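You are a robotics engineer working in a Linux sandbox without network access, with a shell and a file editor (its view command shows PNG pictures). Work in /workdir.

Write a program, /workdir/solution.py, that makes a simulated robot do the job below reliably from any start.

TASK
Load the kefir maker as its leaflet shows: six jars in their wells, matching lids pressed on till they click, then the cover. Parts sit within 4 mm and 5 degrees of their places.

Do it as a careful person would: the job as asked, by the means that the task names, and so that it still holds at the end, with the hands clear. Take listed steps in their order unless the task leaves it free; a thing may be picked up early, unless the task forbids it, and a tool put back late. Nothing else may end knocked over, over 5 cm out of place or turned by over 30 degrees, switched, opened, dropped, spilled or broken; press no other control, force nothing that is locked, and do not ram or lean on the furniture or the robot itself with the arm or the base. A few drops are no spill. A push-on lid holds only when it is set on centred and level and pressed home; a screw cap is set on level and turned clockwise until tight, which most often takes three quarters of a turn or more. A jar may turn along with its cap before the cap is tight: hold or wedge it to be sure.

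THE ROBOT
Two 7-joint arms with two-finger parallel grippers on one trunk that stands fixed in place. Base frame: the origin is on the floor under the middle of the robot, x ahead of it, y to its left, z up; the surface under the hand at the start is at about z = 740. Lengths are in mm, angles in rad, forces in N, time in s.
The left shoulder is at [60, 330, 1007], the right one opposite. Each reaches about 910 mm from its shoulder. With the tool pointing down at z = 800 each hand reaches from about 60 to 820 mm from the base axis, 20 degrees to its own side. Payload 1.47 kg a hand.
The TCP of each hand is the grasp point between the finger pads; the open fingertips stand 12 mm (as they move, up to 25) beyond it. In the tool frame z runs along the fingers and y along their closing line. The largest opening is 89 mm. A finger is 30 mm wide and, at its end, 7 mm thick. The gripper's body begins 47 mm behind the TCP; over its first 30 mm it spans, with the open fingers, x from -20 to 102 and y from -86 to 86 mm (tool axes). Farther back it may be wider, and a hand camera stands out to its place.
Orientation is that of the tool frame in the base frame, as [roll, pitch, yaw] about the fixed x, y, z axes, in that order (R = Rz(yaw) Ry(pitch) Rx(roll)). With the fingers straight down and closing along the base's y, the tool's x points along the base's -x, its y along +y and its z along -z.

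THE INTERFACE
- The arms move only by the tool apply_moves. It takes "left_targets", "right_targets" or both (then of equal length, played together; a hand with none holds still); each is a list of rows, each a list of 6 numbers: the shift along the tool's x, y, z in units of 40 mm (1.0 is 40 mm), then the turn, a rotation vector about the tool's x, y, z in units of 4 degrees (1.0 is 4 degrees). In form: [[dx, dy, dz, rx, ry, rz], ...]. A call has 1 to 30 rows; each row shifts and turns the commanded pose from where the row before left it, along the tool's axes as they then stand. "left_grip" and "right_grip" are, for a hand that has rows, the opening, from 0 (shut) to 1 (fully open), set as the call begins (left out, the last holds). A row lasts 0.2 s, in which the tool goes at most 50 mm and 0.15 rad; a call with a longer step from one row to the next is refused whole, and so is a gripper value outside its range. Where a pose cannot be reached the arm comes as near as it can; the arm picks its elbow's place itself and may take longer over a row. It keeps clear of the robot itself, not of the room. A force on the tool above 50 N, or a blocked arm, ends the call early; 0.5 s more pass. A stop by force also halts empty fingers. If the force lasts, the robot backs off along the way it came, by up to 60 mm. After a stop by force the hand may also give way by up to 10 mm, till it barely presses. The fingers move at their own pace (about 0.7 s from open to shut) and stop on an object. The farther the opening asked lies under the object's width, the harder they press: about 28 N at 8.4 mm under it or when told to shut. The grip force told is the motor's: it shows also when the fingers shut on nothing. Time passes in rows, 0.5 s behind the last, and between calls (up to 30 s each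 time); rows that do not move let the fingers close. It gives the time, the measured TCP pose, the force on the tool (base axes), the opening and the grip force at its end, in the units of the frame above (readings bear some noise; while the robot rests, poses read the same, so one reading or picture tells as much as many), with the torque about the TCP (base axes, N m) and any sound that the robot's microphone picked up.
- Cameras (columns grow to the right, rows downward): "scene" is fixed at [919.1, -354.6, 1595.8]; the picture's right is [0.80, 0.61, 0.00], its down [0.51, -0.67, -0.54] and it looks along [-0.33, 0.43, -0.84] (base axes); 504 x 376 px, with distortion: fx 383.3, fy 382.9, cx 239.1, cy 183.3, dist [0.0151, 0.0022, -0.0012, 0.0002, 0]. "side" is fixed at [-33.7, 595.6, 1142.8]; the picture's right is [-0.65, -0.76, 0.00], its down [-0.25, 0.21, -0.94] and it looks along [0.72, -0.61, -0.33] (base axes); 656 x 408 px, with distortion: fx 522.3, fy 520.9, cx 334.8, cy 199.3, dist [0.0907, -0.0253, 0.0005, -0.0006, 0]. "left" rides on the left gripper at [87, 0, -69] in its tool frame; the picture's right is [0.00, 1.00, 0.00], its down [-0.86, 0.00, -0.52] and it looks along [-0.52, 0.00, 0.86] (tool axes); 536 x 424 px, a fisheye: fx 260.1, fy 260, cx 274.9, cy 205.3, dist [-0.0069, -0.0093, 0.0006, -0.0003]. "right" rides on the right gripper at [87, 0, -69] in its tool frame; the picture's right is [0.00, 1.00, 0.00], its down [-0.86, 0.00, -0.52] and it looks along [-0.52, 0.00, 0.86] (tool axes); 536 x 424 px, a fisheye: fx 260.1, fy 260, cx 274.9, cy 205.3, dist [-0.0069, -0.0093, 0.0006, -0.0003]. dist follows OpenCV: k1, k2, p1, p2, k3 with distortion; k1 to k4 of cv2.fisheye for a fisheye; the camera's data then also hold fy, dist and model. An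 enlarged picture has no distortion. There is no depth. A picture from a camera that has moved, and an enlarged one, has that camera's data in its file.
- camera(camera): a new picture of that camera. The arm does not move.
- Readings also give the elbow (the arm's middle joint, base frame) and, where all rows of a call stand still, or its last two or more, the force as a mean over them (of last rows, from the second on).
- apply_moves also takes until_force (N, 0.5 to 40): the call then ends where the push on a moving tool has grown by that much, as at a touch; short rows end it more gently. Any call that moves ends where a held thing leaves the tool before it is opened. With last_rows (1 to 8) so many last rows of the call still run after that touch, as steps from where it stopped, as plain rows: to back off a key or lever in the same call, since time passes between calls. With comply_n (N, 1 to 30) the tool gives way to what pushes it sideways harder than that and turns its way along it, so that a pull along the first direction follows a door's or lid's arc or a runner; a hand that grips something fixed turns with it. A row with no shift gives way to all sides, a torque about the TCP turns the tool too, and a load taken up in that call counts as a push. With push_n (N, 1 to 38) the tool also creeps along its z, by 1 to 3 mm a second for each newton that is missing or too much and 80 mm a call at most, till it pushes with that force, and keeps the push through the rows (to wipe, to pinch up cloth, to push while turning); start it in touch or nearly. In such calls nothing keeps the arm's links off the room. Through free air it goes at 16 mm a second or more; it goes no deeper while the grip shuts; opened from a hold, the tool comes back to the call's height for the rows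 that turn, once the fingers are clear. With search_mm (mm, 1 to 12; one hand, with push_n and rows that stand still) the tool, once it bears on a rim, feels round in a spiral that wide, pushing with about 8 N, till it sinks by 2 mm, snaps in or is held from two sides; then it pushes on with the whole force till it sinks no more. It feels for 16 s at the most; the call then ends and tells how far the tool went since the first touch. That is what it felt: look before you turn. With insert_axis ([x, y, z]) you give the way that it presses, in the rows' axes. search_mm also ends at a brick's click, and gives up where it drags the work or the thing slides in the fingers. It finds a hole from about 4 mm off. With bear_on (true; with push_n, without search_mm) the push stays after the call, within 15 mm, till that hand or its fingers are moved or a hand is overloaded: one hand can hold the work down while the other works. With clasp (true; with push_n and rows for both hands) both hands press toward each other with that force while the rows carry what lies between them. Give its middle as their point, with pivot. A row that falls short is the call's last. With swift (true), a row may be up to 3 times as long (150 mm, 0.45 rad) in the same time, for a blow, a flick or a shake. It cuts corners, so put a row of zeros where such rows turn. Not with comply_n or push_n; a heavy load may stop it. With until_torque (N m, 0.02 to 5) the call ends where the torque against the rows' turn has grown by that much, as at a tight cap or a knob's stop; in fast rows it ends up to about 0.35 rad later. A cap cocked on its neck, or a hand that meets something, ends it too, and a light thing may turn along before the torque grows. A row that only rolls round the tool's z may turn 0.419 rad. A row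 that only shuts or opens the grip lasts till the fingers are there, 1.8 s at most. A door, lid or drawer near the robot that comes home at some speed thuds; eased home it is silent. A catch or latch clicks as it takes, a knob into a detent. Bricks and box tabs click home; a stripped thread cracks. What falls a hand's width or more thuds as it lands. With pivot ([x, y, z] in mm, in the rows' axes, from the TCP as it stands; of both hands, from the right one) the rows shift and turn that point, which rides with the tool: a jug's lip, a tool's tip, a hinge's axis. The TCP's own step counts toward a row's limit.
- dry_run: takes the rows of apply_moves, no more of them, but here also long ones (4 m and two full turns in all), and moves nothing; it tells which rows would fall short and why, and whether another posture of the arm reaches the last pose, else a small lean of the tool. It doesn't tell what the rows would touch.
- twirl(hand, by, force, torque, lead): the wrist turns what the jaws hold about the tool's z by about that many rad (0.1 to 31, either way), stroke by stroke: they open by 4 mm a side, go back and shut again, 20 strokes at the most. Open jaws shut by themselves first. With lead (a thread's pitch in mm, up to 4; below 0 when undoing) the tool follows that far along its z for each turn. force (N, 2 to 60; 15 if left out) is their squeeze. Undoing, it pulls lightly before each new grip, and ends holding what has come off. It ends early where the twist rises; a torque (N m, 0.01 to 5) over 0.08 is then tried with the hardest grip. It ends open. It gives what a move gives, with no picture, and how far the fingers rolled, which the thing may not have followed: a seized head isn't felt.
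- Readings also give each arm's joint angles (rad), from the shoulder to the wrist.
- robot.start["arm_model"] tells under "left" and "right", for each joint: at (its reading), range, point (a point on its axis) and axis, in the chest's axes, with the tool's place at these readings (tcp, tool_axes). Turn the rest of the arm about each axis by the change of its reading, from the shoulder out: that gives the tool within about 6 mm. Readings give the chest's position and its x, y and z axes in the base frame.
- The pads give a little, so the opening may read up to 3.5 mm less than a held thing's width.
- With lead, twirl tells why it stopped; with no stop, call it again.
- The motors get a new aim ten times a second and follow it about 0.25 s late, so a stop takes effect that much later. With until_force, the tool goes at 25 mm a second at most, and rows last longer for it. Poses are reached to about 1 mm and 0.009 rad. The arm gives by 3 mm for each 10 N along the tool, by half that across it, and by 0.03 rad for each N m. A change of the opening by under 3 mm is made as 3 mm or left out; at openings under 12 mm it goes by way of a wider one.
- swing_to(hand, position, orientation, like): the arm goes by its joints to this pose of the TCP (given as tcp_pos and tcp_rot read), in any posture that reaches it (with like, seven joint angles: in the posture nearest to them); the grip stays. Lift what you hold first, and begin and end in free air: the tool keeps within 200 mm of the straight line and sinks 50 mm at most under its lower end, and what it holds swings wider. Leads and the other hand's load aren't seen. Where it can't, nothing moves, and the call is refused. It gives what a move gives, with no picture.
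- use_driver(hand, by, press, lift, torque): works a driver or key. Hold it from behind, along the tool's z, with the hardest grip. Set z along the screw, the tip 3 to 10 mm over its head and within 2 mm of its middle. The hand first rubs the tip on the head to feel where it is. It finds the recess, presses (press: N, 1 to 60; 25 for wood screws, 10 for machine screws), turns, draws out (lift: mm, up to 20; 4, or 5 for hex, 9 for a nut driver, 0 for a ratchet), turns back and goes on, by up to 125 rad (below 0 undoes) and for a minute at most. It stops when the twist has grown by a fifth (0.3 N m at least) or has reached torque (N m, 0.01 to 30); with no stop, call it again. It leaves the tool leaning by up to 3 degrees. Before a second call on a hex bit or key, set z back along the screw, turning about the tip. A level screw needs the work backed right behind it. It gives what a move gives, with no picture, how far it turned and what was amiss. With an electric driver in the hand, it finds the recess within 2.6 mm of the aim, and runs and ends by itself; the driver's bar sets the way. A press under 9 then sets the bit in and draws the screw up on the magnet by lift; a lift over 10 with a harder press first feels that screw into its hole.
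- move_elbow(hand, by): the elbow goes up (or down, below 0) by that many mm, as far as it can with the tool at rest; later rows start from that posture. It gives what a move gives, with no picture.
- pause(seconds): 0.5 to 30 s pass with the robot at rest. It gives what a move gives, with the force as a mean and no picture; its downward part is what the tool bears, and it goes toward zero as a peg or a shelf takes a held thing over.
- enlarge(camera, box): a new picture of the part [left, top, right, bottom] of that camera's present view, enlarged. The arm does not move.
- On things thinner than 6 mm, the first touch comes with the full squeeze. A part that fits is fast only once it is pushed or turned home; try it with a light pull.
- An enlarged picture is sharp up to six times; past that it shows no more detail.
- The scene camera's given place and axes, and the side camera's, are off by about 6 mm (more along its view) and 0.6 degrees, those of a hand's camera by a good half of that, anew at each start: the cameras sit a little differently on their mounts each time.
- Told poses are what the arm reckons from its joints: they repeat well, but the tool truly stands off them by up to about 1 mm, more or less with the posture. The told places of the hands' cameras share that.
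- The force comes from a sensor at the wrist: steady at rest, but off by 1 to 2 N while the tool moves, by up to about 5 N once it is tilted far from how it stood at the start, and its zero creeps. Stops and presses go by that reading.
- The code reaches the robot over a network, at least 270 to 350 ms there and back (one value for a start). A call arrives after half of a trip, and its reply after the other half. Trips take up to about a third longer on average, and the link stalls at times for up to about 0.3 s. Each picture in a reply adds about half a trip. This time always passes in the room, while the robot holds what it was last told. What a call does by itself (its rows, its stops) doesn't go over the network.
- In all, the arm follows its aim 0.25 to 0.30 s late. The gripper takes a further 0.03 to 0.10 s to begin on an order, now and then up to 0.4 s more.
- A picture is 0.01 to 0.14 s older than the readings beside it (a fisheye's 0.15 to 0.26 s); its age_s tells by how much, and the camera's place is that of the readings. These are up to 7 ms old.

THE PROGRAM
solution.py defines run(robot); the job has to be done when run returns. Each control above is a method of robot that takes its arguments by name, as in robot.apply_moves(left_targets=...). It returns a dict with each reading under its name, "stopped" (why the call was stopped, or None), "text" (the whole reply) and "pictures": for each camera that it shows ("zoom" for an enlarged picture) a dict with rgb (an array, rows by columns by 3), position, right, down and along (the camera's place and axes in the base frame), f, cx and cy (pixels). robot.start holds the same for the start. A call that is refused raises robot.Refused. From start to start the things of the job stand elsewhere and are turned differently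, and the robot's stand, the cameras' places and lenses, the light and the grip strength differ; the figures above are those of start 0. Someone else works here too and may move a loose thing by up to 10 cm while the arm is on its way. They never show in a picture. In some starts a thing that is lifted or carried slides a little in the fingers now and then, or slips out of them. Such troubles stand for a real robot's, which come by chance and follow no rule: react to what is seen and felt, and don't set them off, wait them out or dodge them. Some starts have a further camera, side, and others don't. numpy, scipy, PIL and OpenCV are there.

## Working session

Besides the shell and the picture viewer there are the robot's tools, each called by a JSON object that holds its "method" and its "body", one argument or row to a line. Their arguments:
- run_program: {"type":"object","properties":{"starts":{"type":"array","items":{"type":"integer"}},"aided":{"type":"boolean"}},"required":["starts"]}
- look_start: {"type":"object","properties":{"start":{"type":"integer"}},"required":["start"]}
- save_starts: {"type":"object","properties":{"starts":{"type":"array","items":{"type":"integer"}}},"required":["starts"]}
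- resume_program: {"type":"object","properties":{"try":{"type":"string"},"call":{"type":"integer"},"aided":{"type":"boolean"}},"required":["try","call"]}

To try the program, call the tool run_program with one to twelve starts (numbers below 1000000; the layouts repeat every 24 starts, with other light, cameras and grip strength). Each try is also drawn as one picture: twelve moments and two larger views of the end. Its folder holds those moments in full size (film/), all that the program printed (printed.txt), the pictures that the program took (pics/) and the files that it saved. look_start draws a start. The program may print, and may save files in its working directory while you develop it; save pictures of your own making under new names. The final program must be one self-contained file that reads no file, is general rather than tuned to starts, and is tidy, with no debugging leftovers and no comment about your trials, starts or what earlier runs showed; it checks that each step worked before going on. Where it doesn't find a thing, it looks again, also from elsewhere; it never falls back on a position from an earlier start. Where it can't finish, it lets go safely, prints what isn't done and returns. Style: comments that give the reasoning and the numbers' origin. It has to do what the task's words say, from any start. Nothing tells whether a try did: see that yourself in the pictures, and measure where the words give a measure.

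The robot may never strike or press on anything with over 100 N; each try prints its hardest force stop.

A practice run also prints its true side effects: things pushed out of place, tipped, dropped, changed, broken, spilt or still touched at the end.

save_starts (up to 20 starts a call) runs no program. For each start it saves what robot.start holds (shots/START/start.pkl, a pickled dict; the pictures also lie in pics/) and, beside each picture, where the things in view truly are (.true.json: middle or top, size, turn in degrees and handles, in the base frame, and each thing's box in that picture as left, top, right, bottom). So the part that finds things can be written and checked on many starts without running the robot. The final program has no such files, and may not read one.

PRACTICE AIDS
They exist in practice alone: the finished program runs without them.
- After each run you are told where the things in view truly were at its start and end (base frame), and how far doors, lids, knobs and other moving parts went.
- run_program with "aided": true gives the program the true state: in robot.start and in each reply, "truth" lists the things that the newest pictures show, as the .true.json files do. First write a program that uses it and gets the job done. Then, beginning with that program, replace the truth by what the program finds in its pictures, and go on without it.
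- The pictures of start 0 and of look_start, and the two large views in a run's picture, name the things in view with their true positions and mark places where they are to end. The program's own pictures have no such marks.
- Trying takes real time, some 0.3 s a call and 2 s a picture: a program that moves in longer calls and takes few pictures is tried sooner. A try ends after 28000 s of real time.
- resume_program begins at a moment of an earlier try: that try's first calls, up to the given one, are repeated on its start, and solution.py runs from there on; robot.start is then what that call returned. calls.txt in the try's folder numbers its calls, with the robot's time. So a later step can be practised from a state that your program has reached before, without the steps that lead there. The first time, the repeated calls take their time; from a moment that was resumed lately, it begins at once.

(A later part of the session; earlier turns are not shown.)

```bash
cd /workdir; ls; cat build.sh; wc -l src/*; cat src/a_base*
```

```text
ba0.py
build.sh
col.py
core.py
dc.py
dev_drop.py
dev_slip.py
dev_survey.py
dev_truth.py
dev_wrap.py
dev_x.py
dv.py
e1.py
e10.py
e11.py
e12.py
e13.py
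e14.py
e2.py
e3.py
e4.py
e5.py
e6.py
e7.py
e8.py
e9.py
ed.py
exp1.py
exp2.py
exp3.py
exp4.py
exp5.py
f1.py
lg.sh
lib0.py
mont.py
pics
runs
sh.py
shots
slip.sh
solution.py
src
src_v1
src_v2
src_v3
start0
t1.py
t2.py
t3.py
t4.py
t5.py
t6.py
t7.py
t8.py
t9.py
tr.py
v
wh.py
#!/bin/sh
cat src/a_base.py src/b_view.py src/b2_find.py src/b3_stray.py src/c_arm.py src/d_plan.py src/d_job.py > core.py
  201 src/a_base.py
  197 src/b2_find.py
  140 src/b3_stray.py
  293 src/b_view.py
  249 src/c_arm.py
  367 src/d_job.py
  193 src/d_plan.py
 1640 total
"""Load the kefir maker as its leaflet shows.

Seen from the maker's labelled side, the leaflet puts the cherry (pink) jars in the left pair of wells, the plain
(white) ones in the middle and the apricot (yellow) ones on the right, in that order; then each jar gets the lid of
its colour, then the cover goes on.

Everything is found with the two hand cameras. Each part is looked at again just before it is gripped, and it is
measured in the fingers, together with the maker, just before it is set down, so errors of the arm cancel.
Lengths are in mm, forces in N and angles in rad.
"""
from collections import Counter
from contextlib import suppress
from copy import copy
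from dataclasses import dataclass, replace
from functools import lru_cache, partial
from itertools import product

import cv2
import numpy as np
from scipy.spatial.transform import Rotation

TABLE = 740.0                       # height of the table top, from the task's description
HANDS = ("left", "right")
COLOURS = ("pink", "white", "yellow")   # the leaflet's order of the jars, which is also left to right

# The maker, measured on the part. Its frame: origin on the table under its middle, x along it, label toward -y.
BODY_HALF = np.array([122.0, 86.0])     # the white body
DECK_HALF = np.array([113.2, 77.15])    # the green deck
BODY_CORNER, DECK_CORNER = 25.0, 18.5
LEDGE_Z, DECK_Z = 47.0, 55.0            # the cover sits on the ledge, round the deck
WELL_PITCH, WELL_RADIUS = 72.0, 27.0
WELL_FLOOR_Z = 18.0
WELLS = [(colour, np.array([(i - 1) * WELL_PITCH, side * WELL_PITCH / 2]))
         for i, colour in enumerate(COLOURS) for side in (1, -1)]

# The cover, measured on the part. Its frame: origin in the middle of its open underside, x along it.
COVER_HALF = np.array([118.3, 82.3])
COVER_CORNER = 20.0
COVER_ROOF_Z = 58.0


@dataclass(frozen=True)
class Kind:
    """What a kind of part measures, and how it is handled. Heights count from its foot."""
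    name: str
    width: float        # where it is gripped
    height: float
    top_radius: float   # the disc by which it is known in a picture: the kefir, the lid's top, the knob's head
    top_z: float
    grip_z: float       # the spot on its axis by which it is taken if it has fallen
    tip_z: float        # height of the fingers' lowest corner
    seat_z: float       # height of its foot over the table once it is in place
    entry: float        # how far over its seat it first meets what takes it
    opening: float      # to reach for it and to let it go: little to spare, for its neighbours may be near
    steady: float       # let go at up to this lean, it surely falls on its foot


# A seated jar stands 37 mm deep, so the fingers end 7 mm over the deck. A lid is gripped 3 mm clear of the table,
# the cover's knob 5 mm clear of the roof. A lid sinks 12 mm over the jar's neck, the cover 8 mm over the deck.
JAR = Kind("jar", width=52.0, height=71.0, top_radius=21.35, top_z=68.4, grip_z=35.5, tip_z=44.0,
           seat_z=WELL_FLOOR_Z, entry=37.0, opening=62.0, steady=0.35)
LID = Kind("lid", width=54.0, height=15.0, top_radius=26.67, top_z=14.7, grip_z=7.5, tip_z=3.0,
           seat_z=WELL_FLOOR_Z + 59.0, entry=12.0, opening=63.0, steady=0.9)
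COVER = Kind("cover", width=28.0, height=84.0, top_radius=13.5, top_z=82.0, grip_z=76.0, tip_z=63.0,
             seat_z=LEDGE_Z, entry=8.0, opening=50.0, steady=0.35)

UP = np.array([0.0, 0.0, 1.0])


class Trouble(Exception):
    """A step did not go as planned; the job looks again and tries anew."""


# ---------------------------------------------------------------------------------------------------- geometry

def rotation(vector):
    return Rotation.from_rotvec(vector).as_matrix()


def turn(yaw):
    return rotation(UP * yaw)


def heading(yaw):
    return np.array([np.cos(yaw), np.sin(yaw), 0.0])


RING = np.array([heading(a) for a in (np.arange(24) + 0.5) * np.pi / 12])


def wrap(angle, period=2 * np.pi):
    return (angle + period / 2) % period - period / 2


def unit(vectors):
    return vectors / (np.linalg.norm(vectors, axis=-1, keepdims=True) + 1e-12)


def apart(a, b):
    """Distance between two places, seen from above."""
    return float(np.linalg.norm(np.asarray(a)[:2] - np.asarray(b)[:2]))


def ramp(values, low, high):
    return np.clip((values - low) / (high - low), 0.0, 1.0)


def box_distance(xy, half, corner):
    """Signed distance of points from a rectangle with round corners."""
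    over = np.abs(xy) - (half - corner)
    return np.linalg.norm(np.maximum(over, 0), axis=-1) + np.minimum(over.max(axis=-1), 0) - corner


class Frame:
    """A rigid placement: where a body's origin lies and how its axes stand."""

    def __init__(self, pos, axes=None):
        self.pos = np.array(pos, float)
        self.axes = np.eye(3) if axes is None else axes

    @property
    def yaw(self):
        return float(np.arctan2(self.axes[1, 0], self.axes[0, 0]))

    @property
    def lean(self):
        return float(np.arccos(np.clip(self.axes[2, 2], -1, 1)))

    def outer(self, points):
        return np.asarray(points) @ self.axes.T + self.pos

    def inner(self, points):
        return (np.asarray(points) - self.pos) @ self.axes

    def __matmul__(self, other):
        return Frame(self.outer(other.pos), self.axes @ other.axes)

    def inverse(self):
        return Frame(-self.pos @ self.axes, self.axes.T)

    def nudged(self, step):
        """Shifted by step[:3] and turned about its own origin by step[3:], both in the outer axes."""
        return Frame(self.pos + step[:3], rotation(step[3:]) @ self.axes)


def maker_distance(maker, points):
    """How far points lie outside of the maker."""
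    local = maker.inner(points)
    return np.maximum(box_distance(local[..., :2], BODY_HALF, BODY_CORNER), local[..., 2] - DECK_Z)


class Part:
    """A jar, a lid or the cover, and where its foot was last seen."""

    def __init__(self, kind, colour, frame):
        self.kind, self.colour, self.frame = kind, colour, frame

    @property
    def top(self):
        return self.frame.outer(UP * self.kind.top_z)

    @property
    def grip(self):
        return self.frame.outer(UP * self.kind.grip_z)

    @property
    def bottom(self):
        return float(self.skin()[:, 2].min())

    def shifted(self, by):
        return Part(self.kind, self.colour, Frame(self.frame.pos + by, self.frame.axes))

    def turned_over(self):
        axes = self.frame.axes * [1, -1, -1]
        return Part(self.kind, self.colour, Frame(self.grip - self.kind.grip_z * axes[:, 2], axes))

    def on_its_side(self):
        """Tipped about its lowest point till its axis is level."""
        axis, pivot = self.frame.axes[:, 2], min(self.skin(), key=lambda point: point[2])
        tip = rotation(unit(np.cross(UP, axis)) * (np.pi / 2 - self.frame.lean))
        return Part(self.kind, self.colour, Frame(pivot, tip) @ Frame(-pivot) @ self.frame)

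    def skin(self):
        """Points round its foot and its top."""
        top = foot = RING * self.kind.width / 2
        if self.kind is COVER:
            foot = np.clip(RING * 138.0, [*-COVER_HALF, 0.0], [*COVER_HALF, 0.0])       # 138: out to its round corners
        return self.frame.outer(np.vstack([foot, top + UP * self.kind.height]))

    def distance(self, points):
        """How far points lie outside of it."""
        local = self.frame.inner(points)
        beyond = np.abs(local[..., 2] - self.kind.height / 2) - self.kind.height / 2
        gap = np.maximum(np.hypot(local[..., 0], local[..., 1]) - self.kind.width / 2, beyond)
        if self.kind is COVER:
            gap = np.minimum(gap, np.maximum(box_distance(local[..., :2], COVER_HALF, COVER_CORNER),
                                             local[..., 2] - COVER_ROOF_Z))
        return gap

    def __str__(self):
        return "cover" if self.kind is COVER else f"{self.colour} {self.kind.name}"
```

```bash
cd /workdir; cat src/d_plan*
```

```text
# ---------------------------------------------------------------------------------------------------- planning

CLEAR_Z = TABLE + 106.0     # whatever travels keeps over this: a lidded jar in its well ends 92 mm up
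SIGHT_BACK = 78.0           # so far short of its seat, a held part doesn't hide the seat from the camera
NEAR_X = 320.0              # the table ends not far behind this, so nothing is to be carried nearer
WRIST_RANGE = 2.15          # how far the tool may spin from the outward direction
MAX_PLANS = 24              # so many are put to the robot before a part is given up
SPINS = np.radians(np.arange(-210, 211, 7.5))
TILTS = np.radians([0, 10, 20, 30, 38, 46])         # a tilted tool reaches farther
SWINGS = np.radians(np.arange(-40, 71, 10))         # till the camera would meet the table, or else the wrist


@dataclass(eq=False)
class Seat:
    """A place in the maker for one part. A lid's is done only once it has clicked."""
    kind: Kind
    colour: str
    xy: np.ndarray
    done: bool = False

    def part(self, maker):
        """The part as it stands once it is in this seat."""
        return Part(self.kind, self.colour, maker @ Frame([*self.xy, self.kind.seat_z]))


@dataclass
class Plan:
    """Which arm takes which part where, how it stands at either end, and how wide it opens."""
    cost: float
    arm: Arm
    part: Part
    grasp: Pose
    opening: float
    goal: Part = None
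    drop: Pose = None


def hover(pose):
    """The pose raised till the open fingers, which end up to 28 mm under the TCP, are clear of everything."""
    return pose.shifted(UP * max(CLEAR_Z + 30.0 - pose.pos[2], 40.0))


def carried(pose, part):
    """The pose raised till the held part is clear of everything."""
    return pose.shifted(UP * max(CLEAR_Z - part.bottom, 16.0))


def sighting(pose, part):
    """From where the camera sees both the held part and its seat. The cover can be seen through."""
    return carried(pose, part).shifted(-heading(pose.spin) * (0.0 if part.kind is COVER else SIGHT_BACK))


def cheapest(plans, count=1):
    return sorted((plan for plan in plans if plan.cost < np.inf), key=lambda plan: plan.cost)[:count]


class Planner:
    """Chooses grips by the room that they leave round the gripper and by the arm's comfort.

    A cost of 10 stands for a slight flaw, such as a gap of 8 mm or a tilt of 20 degrees; infinity rules a grip out.
    """

    def __init__(self, maker, parts, room, failed):
        self.maker, self.parts, self.room, self.failed = maker, parts, room, failed

    def strain(self, arm, part, pose, opening, way):
        """The cost of standing at a part in this pose and of passing the poses of that way."""
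        twist = abs(pose.spin - arm.outward(pose.pos))
        if twist > WRIST_RANGE:
            return np.inf
        slack = min(map(arm.slack, [pose, hover(pose), way]))
        if slack < 12.0:
            return np.inf
        points = np.vstack([pose.outer(gripper_points(opening)), arm.forearm(pose)])
        to_maker = maker_distance(self.maker, points)
        near = 280.0 + 250.0 * abs(pose.tilt)
        to_others = [other.distance(points).min() for other in self.parts if 10.0 < apart(other.top, part.top) < near]
        if min(points[:, 2].min() - TABLE, to_maker.min(), part.distance(points).min(), *to_others) < 2.5:
            return np.inf
        gap = min([14.0, *to_maker[points[:, 2] < TABLE + DECK_Z], *to_others])     # the deck's height is sure
        unsure = ramp(-self.room.gap(points), -20.0, 0.0) ** 2      # it may be mere shadow, so it rules nothing out
        return (0.3 * (14.0 - gap) ** 2 + 60.0 * unsure.max() + 2.0 * unsure.sum()
                + 0.2 * max(50.0 - slack, 0.0) + 2.0 * twist)

    def grasp(self, arm, part, pose, opening):
        """The first half of a plan. A grip that came to nothing is not repeated while there is another."""
        cost = self.strain(arm, part, pose, opening, carried(pose, part))
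        cost += sum(20.0 * np.cos(pose.spin - old.grasp.spin) ** 4 + 8.0 * (old.arm is arm)
                    for old in self.failed if apart(old.part.grip, part.grip) < 25.0)
        return Plan(cost, arm, part, pose, opening)

    def drop(self, arm, goal, pose, opening):
        """The cost of the second half."""
        way = sighting(pose, goal)
        return self.strain(arm, goal, pose, opening, way) + 0.3 * max(NEAR_X - way.pos[0], 0.0)

    @staticmethod
    def joined(half, cost, goal, drop):
        return replace(half, cost=half.cost + cost + 3.0 * abs(drop.spin - half.grasp.spin), goal=goal, drop=drop)

    def loadings(self, arms, parts, goals):
        """For each arm, tilt, part and goal the best plan; the same tilt at both ends keeps the part upright."""
        plans = []
        for arm, tilt, part in product(arms, TILTS, parts):
            opening = part.kind.opening
            halves = cheapest((self.grasp(arm, part, holding(part, spin, tilt), opening) for spin in SPINS), len(SPINS))
            for goal in goals if halves else []:
                @lru_cache
                def drop_at(spin):
                    drop = holding(goal, spin, tilt)
                    return self.drop(arm, goal, drop, opening) + 30.0 * tilt, goal, drop

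                # The cover is the only part whose yaw matters; it fits either way round.
                turns = wrap(goal.frame.yaw - part.frame.yaw, np.pi) + np.pi * np.arange(-1, 2)
                plans += cheapest(self.joined(half, *drop_at(spin)) for half in halves
                                  for spin in (half.grasp.spin + turns if part.kind is COVER else SPINS))
        return plans

    def seizures(self, arm, part, tilt):
        """The ways to grip a part that lies anyhow, the deep and wide ones being cheaper. The fingers close along
        the table: across its axis, so that a swing of the hand rights it, or else on its two ends.

        A lid that leans in a gap can only be had by its ends; the closing fingers then tip it up on its edge.
        """
        kind, axis = part.kind, part.frame.axes[:, 2]
        for spin in SPINS:
            closing = heading(spin + np.pi / 2)
            across, along = abs(axis @ closing), abs(axis @ heading(spin))
            if across < 0.17:
                held, width, span = part, kind.width, kind.width
                spots = [part.grip - UP * under for under in (12.0, 4.5)]
                if part.frame.lean < 0.3:
                    spots = [part.frame.outer(UP * kind.tip_z)]
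            elif along < 0.17 and across > (0.55 if kind is LID else 0.96):
                held, width = part.on_its_side(), kind.height
                middle = held.grip + 0.4 * closing * (closing @ (part.grip - held.grip))
                spots = [middle - UP * under for under in (12.0, -5.0, -11.0, -14.0)]
                span = 2.0 * np.abs((part.skin() - middle) @ closing).max()
            else:
                continue
            for (shallow, spot), (tight, spare) in product(enumerate(spots), enumerate((16.0, 8.0))):
                half = self.grasp(arm, part, gripping(spot, width, spin, tilt), min(span + spare, MAX_OPENING))
                flaws = 15.0 * (shallow + tight) + 60.0 * min(across, along) + 10.0 * abs(tilt)
                yield replace(half, cost=half.cost + flaws, part=held)

    def free_spots(self, part):
        """A few places well apart, with room round them, and near the table's middle, where the hands are nimble."""
        points = grid(WORK_MIDDLE, WORK_HALF, 10.0, TABLE + 8.0)
        space, off = self.space(points), np.abs(points[..., :2] - [560.0, 0.0])
        worth = np.minimum(space, 130.0) - off @ [0.2, 0.03]
        worth *= (space > (95.0 if part.kind is COVER else 55.0)) & (off < [190.0, 350.0]).all(axis=-1)
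        spots = []
        while len(spots) < 6 and worth.max() > 0:
            spots.append(points[best(worth)] - UP * 8.0)
            worth *= np.linalg.norm(points - spots[-1], axis=-1) > 70.0
        return spots

    def space(self, points):
        """How far points lie from anything."""
        gaps = [self.room.gap(points), maker_distance(self.maker, points)]
        return np.min(gaps + [part.distance(points) for part in self.parts], axis=0)

    def rescues(self, arms, part):
        """Plans that set a part on a free spot: upright if one swing of the hand gets it so, else on its side, else
        as it lay. An upturned lid takes two. Its weight is near its top, so on its edge it must not lean toward its
        foot: it would rock back and roll over."""
        spots, options, plans = self.free_spots(part), [], []
        for arm, tilt in product(arms, SWINGS):
            ways = {}
            for half in cheapest(self.seizures(arm, part, tilt), 1000):
                held = half.grasp.inverse() @ half.part.frame
                ways.setdefault(tuple(np.round(1.5 * held.axes[:, 2])), (half, held))
            for (half, held), swung in product(ways.values(), SWINGS):
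                lean = (Pose(UP, 0.0, swung) @ held).lean
                if lean < part.kind.steady or -0.03 < lean - np.pi / 2 < 0.145 or lean > 2.9:
                    options.append((replace(half, cost=half.cost + 80.0 * lean + 10.0 * abs(swung)), held, swung))
        for half, held, swung in sorted(options, key=lambda option: option[0].cost):
            plans += cheapest(self.set_down(half, held, Pose(spot, spin, swung)) for spot in spots for spin in SPINS[::3])
            if len(plans) == MAX_PLANS:
                break
        return plans

    def set_down(self, half, held, pose):
        """The plan that ends with the tool turned as in this pose and the part on the table at the pose's place."""
        goal = Part(half.part.kind, half.part.colour, pose @ held)
        by = pose.pos - [*goal.grip[:2], goal.bottom]
        goal, drop = goal.shifted(by), pose.shifted(by)
        cost = self.drop(half.arm, goal, drop, half.opening) + 0.02 * apart(goal.grip, half.part.grip)
        if cost < np.inf and self.space(goal.skin() * [1, 1, 0] + UP * (TABLE + 8.0)).min() < 12.0:
            cost = np.inf
        return self.joined(half, cost, goal, drop)
```

```bash
cd /workdir; cat src/b_view.py src/b2_find.py
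```

```text
# ----------------------------------------------------------------------------------------------------- gripper

MAX_OPENING = 89.0
PRESS_OPENING = 16.0    # both fingertips then fit on a lid
PAD_HALF_WIDTH = 15.0


def tip_length(opening):
    """How far the fingertips stand beyond the TCP: they swing on 55 mm links, from 12 mm (open) to 25 mm."""
    return np.sqrt(55.0 ** 2 - ((opening - 20.0) / 2) ** 2) - 30.1


def finger_points(opening, side, sections):
    """Points on a finger's skin in the tool frame; a section is a distance from its tip and its thickness there."""
    return np.array([(x, side * (opening / 2 + y), tip_length(opening) - back) for back, thick in sections
                     for y in (0, thick) for x in np.linspace(-PAD_HALF_WIDTH, PAD_HALF_WIDTH, 5)])


# From the robot's description and its pictures: the pad with its backing, then the links that flare outward.
PAD = [(0, 7), (5, 7), (10, 13), (20, 13), (32, 13), (45, 18)]
LINKS = [(45, 18), (53, 27), (61, 36), (77, 47), (95, 42)]
PALM = np.array([(x, y, -47.0) for x in (-22, 0, 22) for y in (-52, -26, 0, 26, 52)])
CAMERA_CASE = np.array([(x, y, z) for x in (72, 87, 102) for y in (-15, 0, 15) for z in (-47.0, -85.0)])
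WRIST_MIDDLE = np.array([0.0, 0.0, -247.0])
WRIST = np.vstack([RING[::2] * [half, 55.0, 0.0] + UP * z
                   for z, half in ((-80, 38), (-125, 60), (-170, 60), (-205, 70), (WRIST_MIDDLE[2], 120))])


@lru_cache
def gripper_points(opening):
    return np.vstack([finger_points(opening, side, PAD + LINKS) for side in (-1, 1)] + [PALM, CAMERA_CASE, WRIST])


# ---------------------------------------------------------------------------------------------------- pictures

def camera_frame(picture):
    axes = np.column_stack([picture["right"], picture["down"], picture["along"]])
    return Frame(picture["position"], Rotation.from_matrix(axes).as_matrix())


def sample(image, pixels):
    """The image's values at an array of (column, row) places."""
    places = np.asarray(pixels, np.float32).reshape(-1, pixels.shape[-2], 2)
    values = cv2.remap(image, places, None, cv2.INTER_LINEAR, borderMode=cv2.BORDER_CONSTANT)
    return values.reshape(pixels.shape[:-1] + image.shape[2:])


def likeness(shade, colour):
    """How much log colours are like a part's, from 0 to 1. Only their ratios count, which shadows leave alone.

    Measured (log R/G, log G/B): pink 0.27, -0.09 (jar) and 0.63, -0.27 (lid); yellow 0.08, 0.45 (jar) and 0.15, 0.9
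    (lid); green -0.8, 0.26; the table 0.24, 0.33. A camera's cast shifts them all by up to 0.08.
    """
    warm, gold = shade[..., 0] - shade[..., 1], shade[..., 1] - shade[..., 2]
    if colour == "pink":
        return ramp(warm - gold, 0.07, 0.2) * ramp(warm, 0.0, 0.1)
    if colour == "yellow":
        return ramp(gold - 1.4 * warm, 0.08, 0.22) * ramp(gold, 0.14, 0.24) * ramp(warm, -0.2, -0.1)
    if colour == "white":
        return ramp(-np.abs(warm), -0.22, -0.12) * ramp(-gold, -0.3, -0.18) * ramp(gold - warm, -0.18, -0.08)
    if colour == "green":
        return ramp(-warm, 0.15, 0.45)
    return np.ones_like(warm)


class View:
    """A hand camera's picture. Its pose is the tool's reading with the camera's mount, so that whatever is found
    in it lies in the same frame in which the tool is steered."""

    def __init__(self, picture, tool, mount, opening):
        self.lens, self.tool, self.mount = picture, tool, mount
        self.rgb = cv2.GaussianBlur(picture["rgb"].astype(np.float32), (0, 0), 0.7)
        self.shade = np.log(self.rgb + 5.0)
        self.clear = self.clear_of_gripper(opening)

    @property
    def camera(self):
        return self.tool @ self.mount

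    def pixel(self, points):
        """The fisheye's picture of points given in the camera's axes; the first pixel's middle is at 0.5."""
        lens = self.lens
        x, y, z = np.moveaxis(points, -1, 0)
        radius = np.hypot(x, y) + 1e-9
        angle = np.arctan2(radius, z)
        scale = angle * np.polyval([*lens["dist"][::-1], 1.0], angle ** 2) / radius
        return np.stack([lens["cx"] + lens["f"] * x * scale, lens["cy"] + lens["fy"] * y * scale], -1) - 0.5

    def project(self, points):
        return self.pixel(self.camera.inner(points))

    def clear_of_gripper(self, opening):
        """1 where the picture shows the room: within the lens's circle (1.03 rad) and off the gripper."""
        clear = np.zeros(self.rgb.shape[:2], np.uint8)
        cv2.circle(clear, (round(self.lens["cx"]), round(self.lens["cy"])), round(1.02 * self.lens["f"]), 1, -1)
        fingers = [self.pixel(self.mount.inner(finger_points(opening, side, sections)))
                   for side in (-1, 1) for sections in (PAD, LINKS[:-1])]
        palm = [(24.0, y, -47.0) for y in range(-90, 91, 10)] + [(0.0, y, -120.0) for y in (90, 0, -90)]
        for shape in [*(cv2.convexHull(f.astype(np.int32)) for f in fingers), self.pixel(self.mount.inner(palm))]:
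            cv2.fillPoly(clear, [shape.astype(np.int32)], 0)
        return cv2.erode(clear, np.ones((5, 5), np.uint8), borderValue=0).astype(np.float32)

    def without(self, parts):
        """The same view, blind where these parts stand in the way."""
        view = copy(self)
        view.clear = self.clear.copy()
        for part in parts:
            hull = cv2.convexHull(self.project(part.skin()).astype(np.int32))
            cv2.fillPoly(view.clear, [hull], 0)
            cv2.polylines(view.clear, [hull], True, 0, 7)
        return view

    def plan(self, points):
        """The log colours at a grid of points, and where the picture shows them."""
        pixels = self.project(points)
        return sample(self.shade, pixels), sample(self.clear, pixels)


def grid(centre, half, pitch, z):
    """A level grid of points round a place; its rows run along x and its columns along y."""
    x, y = (centre[i] + pitch * np.arange(-int(half[i] / pitch), int(half[i] / pitch) + 1) for i in (0, 1))
    return np.stack([*np.meshgrid(x, y, indexing="ij"), np.full((len(x), len(y)), z)], -1)


def colour_step(a, b):
    """How unlike two log colours are: in brightness, and twice over in hue, which shadows can't feign."""
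    step = a - b
    light = step @ np.full(3, 1 / 3, np.float32)
    hue = step - light[..., None]
    return np.sqrt(light ** 2 + 4.0 * np.einsum("...i,...i", hue, hue))


def disc_scores(view, points, radius, colours):
    """For each point of a level grid, how well the view shows a disc of each colour there, and how much of it is seen.

    A part's top is smooth inside, has a sharp edge all round and is of the part's colour throughout.
    """
    pitch = points[1, 0, 0] - points[0, 0, 0]
    shade, clear = view.plan(points)
    rows, columns = clear.shape
    gap = max(pitch, 1.3 * (view.camera.pos[2] - points[0, 0, 2]) / view.lens["f"])     # an edge's blur, in mm

    def at(image, offset):
        shift = np.float32([[1, 0, -offset[1] / pitch], [0, 1, -offset[0] / pitch]])
        return cv2.warpAffine(image, shift, (columns, rows))

    edge, seen = np.zeros((2, rows, columns), np.float32)
    angles = np.arange(20) * np.pi / 10
    for way in map(heading, angles):
        core, inside, outside = (at(shade, way * (radius + k * gap)) for k in (-3, -1, 1))
        shown = at(clear, way * radius)
        edge += shown * ramp(colour_step(inside, outside) - colour_step(core, inside), 0.02, 0.2)
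        seen += shown
    edge /= np.maximum(seen, 1.0)
    disc = (np.linalg.norm(grid((0, 0), (radius, radius), pitch, 0.0), axis=-1) < radius - gap).astype(np.float32)
    area = cv2.filter2D(clear, -1, disc) + 1.0
    fills = [cv2.filter2D(likeness(shade, colour) * clear, -1, disc) / area for colour in colours]
    return edge * ramp(np.array(fills), 0.25, 0.8), ramp(seen / len(angles), 0.35, 0.8)


def top_scores(views, points, radius, colours):
    """The views' mean score for discs. From one view a jar's top could pass for a lid farther off, but only the
    true height agrees in all of them."""
    total, weight = 0.0, 0.0
    for view in views:
        scores, seen = disc_scores(view, points, radius, colours)
        total, weight = total + scores * seen, weight + seen
    return total / np.maximum(weight, min(len(views), 2.0) * 0.75)


def best(scores):
    return np.unravel_index(np.argmax(scores), scores.shape)


# ---------------------------------------------------------------------------------------------------- outlines

class Outline:
    """The upper edge of an upright wall, in a body's frame. Where the wall faces the camera and is of the same
    colour as the top, its foot makes the edge in the picture."""

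    def __init__(self, xy, outward, top, foot):
        self.xy, self.outward = xy, outward
        self.along = np.column_stack([-outward[:, 1], outward[:, 0], np.zeros(len(xy))])    # inside on its left
        self.top, self.foot = np.broadcast_to(top, len(xy)), np.broadcast_to(foot, len(xy))

    @classmethod
    def ring(cls, radius, top, foot=None, centre=(0.0, 0.0), hole=False, count=48):
        outward = np.array([heading(a)[:2] for a in np.arange(count) * 2 * np.pi / count])
        return cls(centre + radius * outward, -outward if hole else outward, top, top if foot is None else foot)

    @classmethod
    def box(cls, half, corner, top, foot, pitch=5.0):
        inner = half - corner
        xy, outward = [], []
        for axis in (0, 1):
            for along in np.linspace(-inner[axis], inner[axis], int(2 * inner[axis] / pitch)):
                for side in (-1, 1):
                    xy.append(np.roll([along, side * half[1 - axis]], axis))
                    outward.append(np.roll([0.0, side], axis))
        for way in (heading(a)[:2] for a in (np.arange(16) + 0.5) * np.pi / 8):
            xy.append(np.sign(way) * inner + corner * way)
            outward.append(way)
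        return cls(np.array(xy), np.array(outward), top, foot)

    def __add__(self, other):
        return Outline(*(np.concatenate([getattr(self, name), getattr(other, name)])
                         for name in ("xy", "outward", "top", "foot")))

    def seen_from(self, eye):
        facing = np.sum((eye[:2] - self.xy) * self.outward, axis=1) > 0
        return np.column_stack([self.xy, np.where(facing, self.foot, self.top)])


def find_edges(view, pixels, normals, reach, tinted):
    """How many pixels along its normal the edge lies from each place, and how far that can be trusted (0 to 1).

    The edge of a tinted (green) thing is where red rises outward; that of a top is any step in colour.
    """
    offsets = np.arange(-np.ceil(reach.max()) - 1.5, np.ceil(reach.max()) + 1.6, 0.5)
    lines = pixels[:, None] + offsets[:, None] * normals[:, None]
    beside = normals[:, None, ::-1] * [1, -1]
    rgb = np.mean([sample(view.rgb, lines + k * beside) for k in (-1, 0, 1)], axis=0)
    near = np.abs(offsets) <= reach[:, None] + 1.0
    level = np.sum(rgb * near[..., None], axis=1, keepdims=True) / near.sum(axis=1)[:, None, None] + 5.0
    before, after = rgb[:, :-2] / level, rgb[:, 2:] / level
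    steps = (after - before)[..., 0] if tinted else colour_step(after, before)
    peaks = (steps[:, 1:-1] >= steps[:, :-2]) & (steps[:, 1:-1] > steps[:, 2:]) & near[:, 2:-2]
    worth = np.sqrt(np.maximum(steps[:, 1:-1], 0)) * np.exp(-0.7 * (offsets[2:-2] / reach[:, None]) ** 2) * peaks
    pick, each = np.argmax(worth, axis=1), np.arange(len(pixels))
    low, peak, high = (steps[each, pick + k] for k in (0, 1, 2))
    found = offsets[2 + pick] + 0.25 * (low - high) / np.minimum(low - 2 * peak + high, -1e-6)
    return found, ramp(peak, 0.02, 0.08) * peaks[each, pick]


class Fit:
    """Lays an outline on the edges that pictures show.

    place(view, step) gives the body's frame in the camera's axes, for a step in the free parameters; spread is how
    far each is expected to stray. The search narrows through the reaches (mm). One more parameter takes up the
    outward shift that blur gives to all edges alike. Results: step, and share, the part of the outline in view
    that lies on an edge.
    """

    def __init__(self, views, outline, tinted, place, spread, reaches):
        spread = np.append(spread, 0.3)
        step = np.zeros(len(spread))
        self.share, self.count = 0.0, 0
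        for reach in reaches:
            marks = [self.mark(view, outline, tinted, place(view, step[:-1]), reach) for view in views]
            marks = [(view, *mark) for view, mark in zip(views, marks) if mark]
            if not marks:
                break

            def misses(step):
                return np.concatenate([np.sum((view.pixel(place(view, step[:-1]).outer(points)) - edges) * normals, 1)
                                       for view, points, edges, normals, _, _ in marks]) + step[-1]

            trust, widths = (np.concatenate([mark[k] for mark in marks]) for k in (4, 5))
            miss = misses(step)
            slopes = np.column_stack([(misses(step + 0.01 * row) - miss) / 0.01 for row in np.diag(spread)])
            change = np.zeros(len(spread))
            for tolerance in (1.0, 0.5, 0.25, 0.2, 0.2):
                weight = trust / (1 + ((miss + slopes @ change) / np.maximum(tolerance * widths, 0.35)) ** 2)
                change = -np.linalg.solve(slopes.T * weight @ slopes + np.eye(len(spread)),
                                          slopes.T * weight @ miss + step / spread)
            step = step + change * spread
            self.count = len(trust)
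            self.share = float(np.mean(trust * (np.abs(miss + slopes @ change) < 1.0)))
        self.step = step[:-1]

    @staticmethod
    def mark(view, outline, tinted, body, reach):
        points = outline.seen_from(body.inverse().pos)
        pixels = view.pixel(body.outer(points))
        shown = sample(view.clear, pixels) > 0.99
        if shown.sum() < 8:
            return None
        points, pixels = points[shown], pixels[shown]
        along = unit(view.pixel(body.outer(points + outline.along[shown])) - pixels)
        normals = along[:, ::-1] * [-1, 1]
        widths = np.maximum(reach * view.lens["f"] / np.linalg.norm(body.outer(points), axis=1), 1.5)
        found, trust = find_edges(view, pixels, normals, widths, tinted)
        return points, pixels + found[:, None] * normals, normals, trust, widths


def fit_frame(views, outline, tinted, frame, freedom, reaches):
    """Fit a body's frame. Each row of freedom is one way it may stray (a shift and a turn), and by how much."""
    freedom = np.asarray(freedom, float)
    fit = Fit(views, outline, tinted, lambda view, step: view.camera.inverse() @ frame.nudged(step @ freedom),
              np.ones(len(freedom)), reaches)
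    return frame.nudged(fit.step @ freedom), fit


# ----------------------------------------------------------------------------------------------- finding things

WORK_MIDDLE, WORK_HALF = np.array([600.0, 0.0, TABLE]), (420.0, 520.0)     # all that the hands can reach
FOUND = 0.55        # a top that is there scores 0.6 to 1; one that a taller or lower thing feigns, up to 0.5

# The green ends at the deck's rounded upper edge, or at the foot of its wall where that is in view.
DECK_EDGE = Outline.box(DECK_HALF, DECK_CORNER, 53.0, 47.6)
WELL_EDGES = [Outline.ring(WELL_RADIUS + 0.5, 54.3, 47.5, xy, hole=True, count=24) for _, xy in WELLS]
EDGES = {JAR: Outline.ring(JAR.top_radius, JAR.top_z),
         LID: Outline.ring(LID.top_radius, LID.top_z) + Outline.ring(LID.top_radius + 0.2, LID.top_z, 0.3),
         COVER: Outline.box(COVER_HALF, COVER_CORNER, COVER_ROOF_Z - 3.0, 0.0)}


def freedom(shift=0.0, rise=0.0, yaw=0.0, pitch=(0.0, 0.0, 0.0)):
    """The ways that a body may stray in a fit: along the table, up, about the upright and about a level axis."""
    return np.vstack([np.diag([shift, shift, rise, 0.0, 0.0, yaw])[[0, 1, 2, 5]], [0.0, 0.0, 0.0, *pitch]])


def spot_maker(views):
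    """The maker roughly, from its green deck with the six holes. Which side is which remains open."""
    points = grid(WORK_MIDDLE, WORK_HALF, 4.0, TABLE + DECK_Z)
    plans = [view.plan(points) for view in views]
    green = sum(likeness(shade, "green") * clear for shade, clear in plans)
    green /= np.maximum(sum(clear for _, clear in plans), 1.0)
    yaws, scores = np.radians(np.arange(0, 180, 3)), []
    for yaw in yaws:
        xy = (grid((0, 0), (160, 160), 4.0, 0.0) @ turn(yaw))[..., :2]
        outside = box_distance(xy, DECK_HALF, DECK_CORNER)
        on = (outside < 0) & np.all([np.linalg.norm(xy - well, axis=-1) > WELL_RADIUS for _, well in WELLS], axis=0)
        off = (outside < 16) & ~on
        pattern = (on / on.sum() - off / off.sum()).astype(np.float32)
        scores.append(cv2.filter2D(green, -1, pattern, borderType=cv2.BORDER_CONSTANT))
    which, row, column = best(np.array(scores))
    if scores[which][row, column] < 0.25:
        raise Trouble("the maker is not in sight")
    return Frame(points[row, column] - UP * DECK_Z, turn(yaws[which]))


def fit_maker(views, maker, in_the_way, reach):
    """The maker exactly, by the edges of its deck and its empty wells; None if they aren't where expected."""
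    views = [view.without(in_the_way) for view in views]
    frame, fit = fit_frame(views, sum(WELL_EDGES, DECK_EDGE), True, Frame([*maker.pos[:2], TABLE], maker.axes),
                           freedom(shift=reach, rise=0.5, yaw=reach / 100), [reach, reach / 2, 2.5, 1.5])
    return frame if fit.share > 0.6 and fit.count > 25 else None


def fit_mount(views, maker):
    """Where the camera truly sits on the hand: the mount that lays the deck right in all the views at once.

    The robot's description puts the told mount off by some 3 mm and 0.005 rad.
    """
    told = views[0].mount

    def place(view, step):
        return (view.tool @ told.nudged(step[3:])).inverse() @ maker.nudged([*step[:2], 0.0, 0.0, 0.0, step[2]])

    fit = Fit(views, sum(WELL_EDGES, DECK_EDGE), True, place, [10.0, 10.0, 0.1] + [3.0] * 3 + [0.005] * 3,
              [12.0, 8.0, 5.0, 3.0, 2.0, 1.5])
    if fit.share < 0.75:
        raise Trouble("the maker's pictures don't agree")
    return told.nudged(fit.step[3:])


def label_side(views, maker):
    """-1 or 1 for the side of the maker's y axis that bears the label, or 0 if the views don't tell.

    The label covers the middle 150 mm of a long side, from 12 to 40 mm up. It has under half the red of the white
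    body beside it (-0.7 or less in the log); on the plain side the two differ by shading alone.
    """
    votes = 0
    along = np.arange(-96.0, 97.0, 2.0)
    for side in (-1, 1):
        band = maker.outer([[(x, side * BODY_HALF[1], z) for x in along] for z in (18, 22, 26, 30, 34)])
        for view in views:
            if side * unit(view.camera.pos - band.mean(axis=(0, 1))) @ maker.axes[:, 1] < 0.35:
                continue
            shade, clear = view.plan(band)
            middle, ends = (shade[..., 0][(clear > 0.99) & part] for part in (abs(along) < 70, abs(along) > 80))
            if middle.size > 200 and ends.size > 30:
                darker = np.median(ends) - np.median(middle)
                votes += side if darker > 0.5 else -side if darker < 0.25 else 0
    return int(np.sign(votes))


def fit_part(views, part, ways, reaches):
    """A part's frame by the edge of its top, or the cover's by its outline. It turns about the middle of that."""
    edge, to_top = EDGES[part.kind], Frame(UP * part.kind.top_z)
    edge = Outline(edge.xy, edge.outward, edge.top - part.kind.top_z, edge.foot - part.kind.top_z)
    top, fit = fit_frame(views, edge, part.kind is COVER, part.frame @ to_top, ways, reaches)
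    return Part(part.kind, part.colour, top @ to_top.inverse()), fit


def spot_top(views, part, reach, colour):
    """The part moved to where its top shows best, near where it was; and that score."""
    points = grid(part.top, (reach + 40.0,) * 2, 1.0, part.top[2])
    scores = top_scores(views, points, part.kind.top_radius, [colour])[0]
    scores *= np.linalg.norm(points - part.top, axis=-1) <= reach
    return part.shifted(points[best(scores)] - part.top), scores.max()


def measure(views, part, reach):
    """An upright part anew, if it is still within reach of where it was; else None.

    It goes by edges alone, for colours pale in the gripper's shadow.
    """
    if part.kind is COVER:
        part, fit = fit_part(views, part, freedom(shift=reach, yaw=0.05), [reach, 5.0, 3.0, 1.5])
        return part if fit.share > 0.5 else None
    part, score = spot_top(views, part, reach, "any")
    return fit_part(views, part, freedom(shift=2.0), [1.5, 1.0, 0.7])[0] if score > 0.45 else None


def sits(views, goal):
    """Whether a part is seen in its seat: within the task's 4 mm and 5 degrees, with a margin."""
    seen = measure(views, goal, 6.0)
    return bool(seen) and apart(seen.top, goal.top) < 3.5 and abs(wrap(seen.frame.yaw - goal.frame.yaw)) < 0.06


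def turn_cover(views, cover):
    """The cover, known by its knob so far, at the yaw at which its outline fits best; None if it fits at none."""
    fits = [fit_part(views, Part(COVER, cover.colour, Frame(cover.frame.pos, turn(yaw))),
                     freedom(shift=2.0, yaw=0.05), [8.0, 3.0]) for yaw in np.radians(np.arange(0, 180, 5))]
    return measure(views, max(fits, key=lambda entry: entry[1].share)[0], 6.0)


def find_parts(views, maker, wanted):
    """The parts that stand on the table. `wanted` counts them by kind and colour. The surest go first and keep
    the weaker from their place, where they would be the same thing taken for another height."""
    candidates = []
    for kind in {kind for kind, _ in wanted}:
        colours = [colour for other, colour in wanted if other is kind]
        points = grid(WORK_MIDDLE, WORK_HALF, 2.0, TABLE + kind.top_z)
        beside = box_distance(maker.inner(points)[..., :2], BODY_HALF, BODY_CORNER) > 20.0
        for colour, scores in zip(colours, top_scores(views, points, kind.top_radius, colours) * beside):
            while scores.max() > FOUND:
                top = points[best(scores)]
                candidates.append((scores.max(), Part(kind, colour, Frame(top - UP * kind.top_z))))
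                scores *= np.linalg.norm(points - top, axis=-1) > 40.0
    parts, missing = [], dict(wanted)
    for _, part in sorted(candidates, key=lambda entry: -entry[0]):
        if missing[part.kind, part.colour] and all(apart(part.top, other.top) > 45.0 for other in parts):
            part = turn_cover(views, part) if part.kind is COVER else part
            if part:
                parts.append(part)
                missing[part.kind, part.colour] -= 1
    return parts


def measure_held(view, part):
    """Where a held part is now, given where it was gripped; None if it is no longer well in the fingers.

    One picture tells little about depth. But a part that slides does so up or down, and hardly leans: so it is
    tried at several heights, and let stray little otherwise. (Along the closing line the camera's own error shows.)
    """
    closing = view.tool.axes[:, 1]
    ways = [[*way, 0.0, 0.0, 0.0] for way in (closing, 0.3 * np.cross(closing, UP), 2.0 * UP)]
    ways += [[0.0, 0.0, 0.0, *axis] for axis in (0.012 * closing, 0.03 * UP)]
    reaches = [6.0, 3.0, 1.5] if part.kind is COVER else [2.0, 1.2, 0.8, 0.5]
    fits = [fit_part([view], part.shifted(UP * rise), ways, reaches) for rise in np.arange(-12.0, 9.1, 3.0)]
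    held, fit = max(fits, key=lambda entry: entry[1].share - 0.01 * abs(entry[0].top[2] - part.top[2]))
    return held if fit.share > 0.4 else None


class Room:
    """The things that the job doesn't know, as columns on the table: wherever no view shows the bare table behind.

    What lies beyond the table's edge counts as such a thing, too.
    """
    PITCH, STOREY, STOREYS = 4.0, 20.0, 7       # a hand works no lower than this beside anything but its own parts

    def __init__(self, views):
        heights = TABLE + self.STOREY * (np.arange(self.STOREYS) + 0.5)
        self.points = np.array([grid(WORK_MIDDLE, WORK_HALF, self.PITCH, z) for z in heights])
        filled = np.ones(self.points.shape[:-1], bool)
        for view in views:
            shade, clear = view.plan(grid(WORK_MIDDLE, (250.0, 300.0), 10.0, TABLE))
            hue, usual = -np.diff(view.shade), np.median(-np.diff(shade[clear > 0.99]), axis=0)
            bare = (np.linalg.norm(hue - usual, axis=-1) < 0.17) * view.clear       # the table's grain keeps within it
            filled &= sample(cv2.erode(bare, np.ones((7, 7), np.uint8)), view.project(self.points)) < 0.5
        self.filled = np.logical_and.accumulate(filled)
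        self.gaps = None

    def leave_out(self, distances):
        """Take known things out, given how far points lie from each, with the rim that no view sees behind."""
        taken = self.filled[0].copy()
        for distance in distances:
            self.filled[:, taken] &= distance(self.points[:, taken]).min(axis=0) > 14.0
        self.gaps = self.PITCH * np.array([cv2.distanceTransform(np.uint8(~storey), cv2.DIST_L2, 5)
                                           for storey in self.filled])

    def gap(self, points):
        """How far points lie beside the nearest column that reaches up to them."""
        cells = np.round((points - self.points[0, 0, 0]) / [self.PITCH, self.PITCH, self.STOREY]).astype(int)
        row, column, storey = np.moveaxis(np.clip(cells, 0, np.roll(self.gaps.shape, -1) - 1), -1, 0)
        return np.where(cells[..., 2] < self.STOREYS, self.gaps[storey, row, column], np.inf)
```

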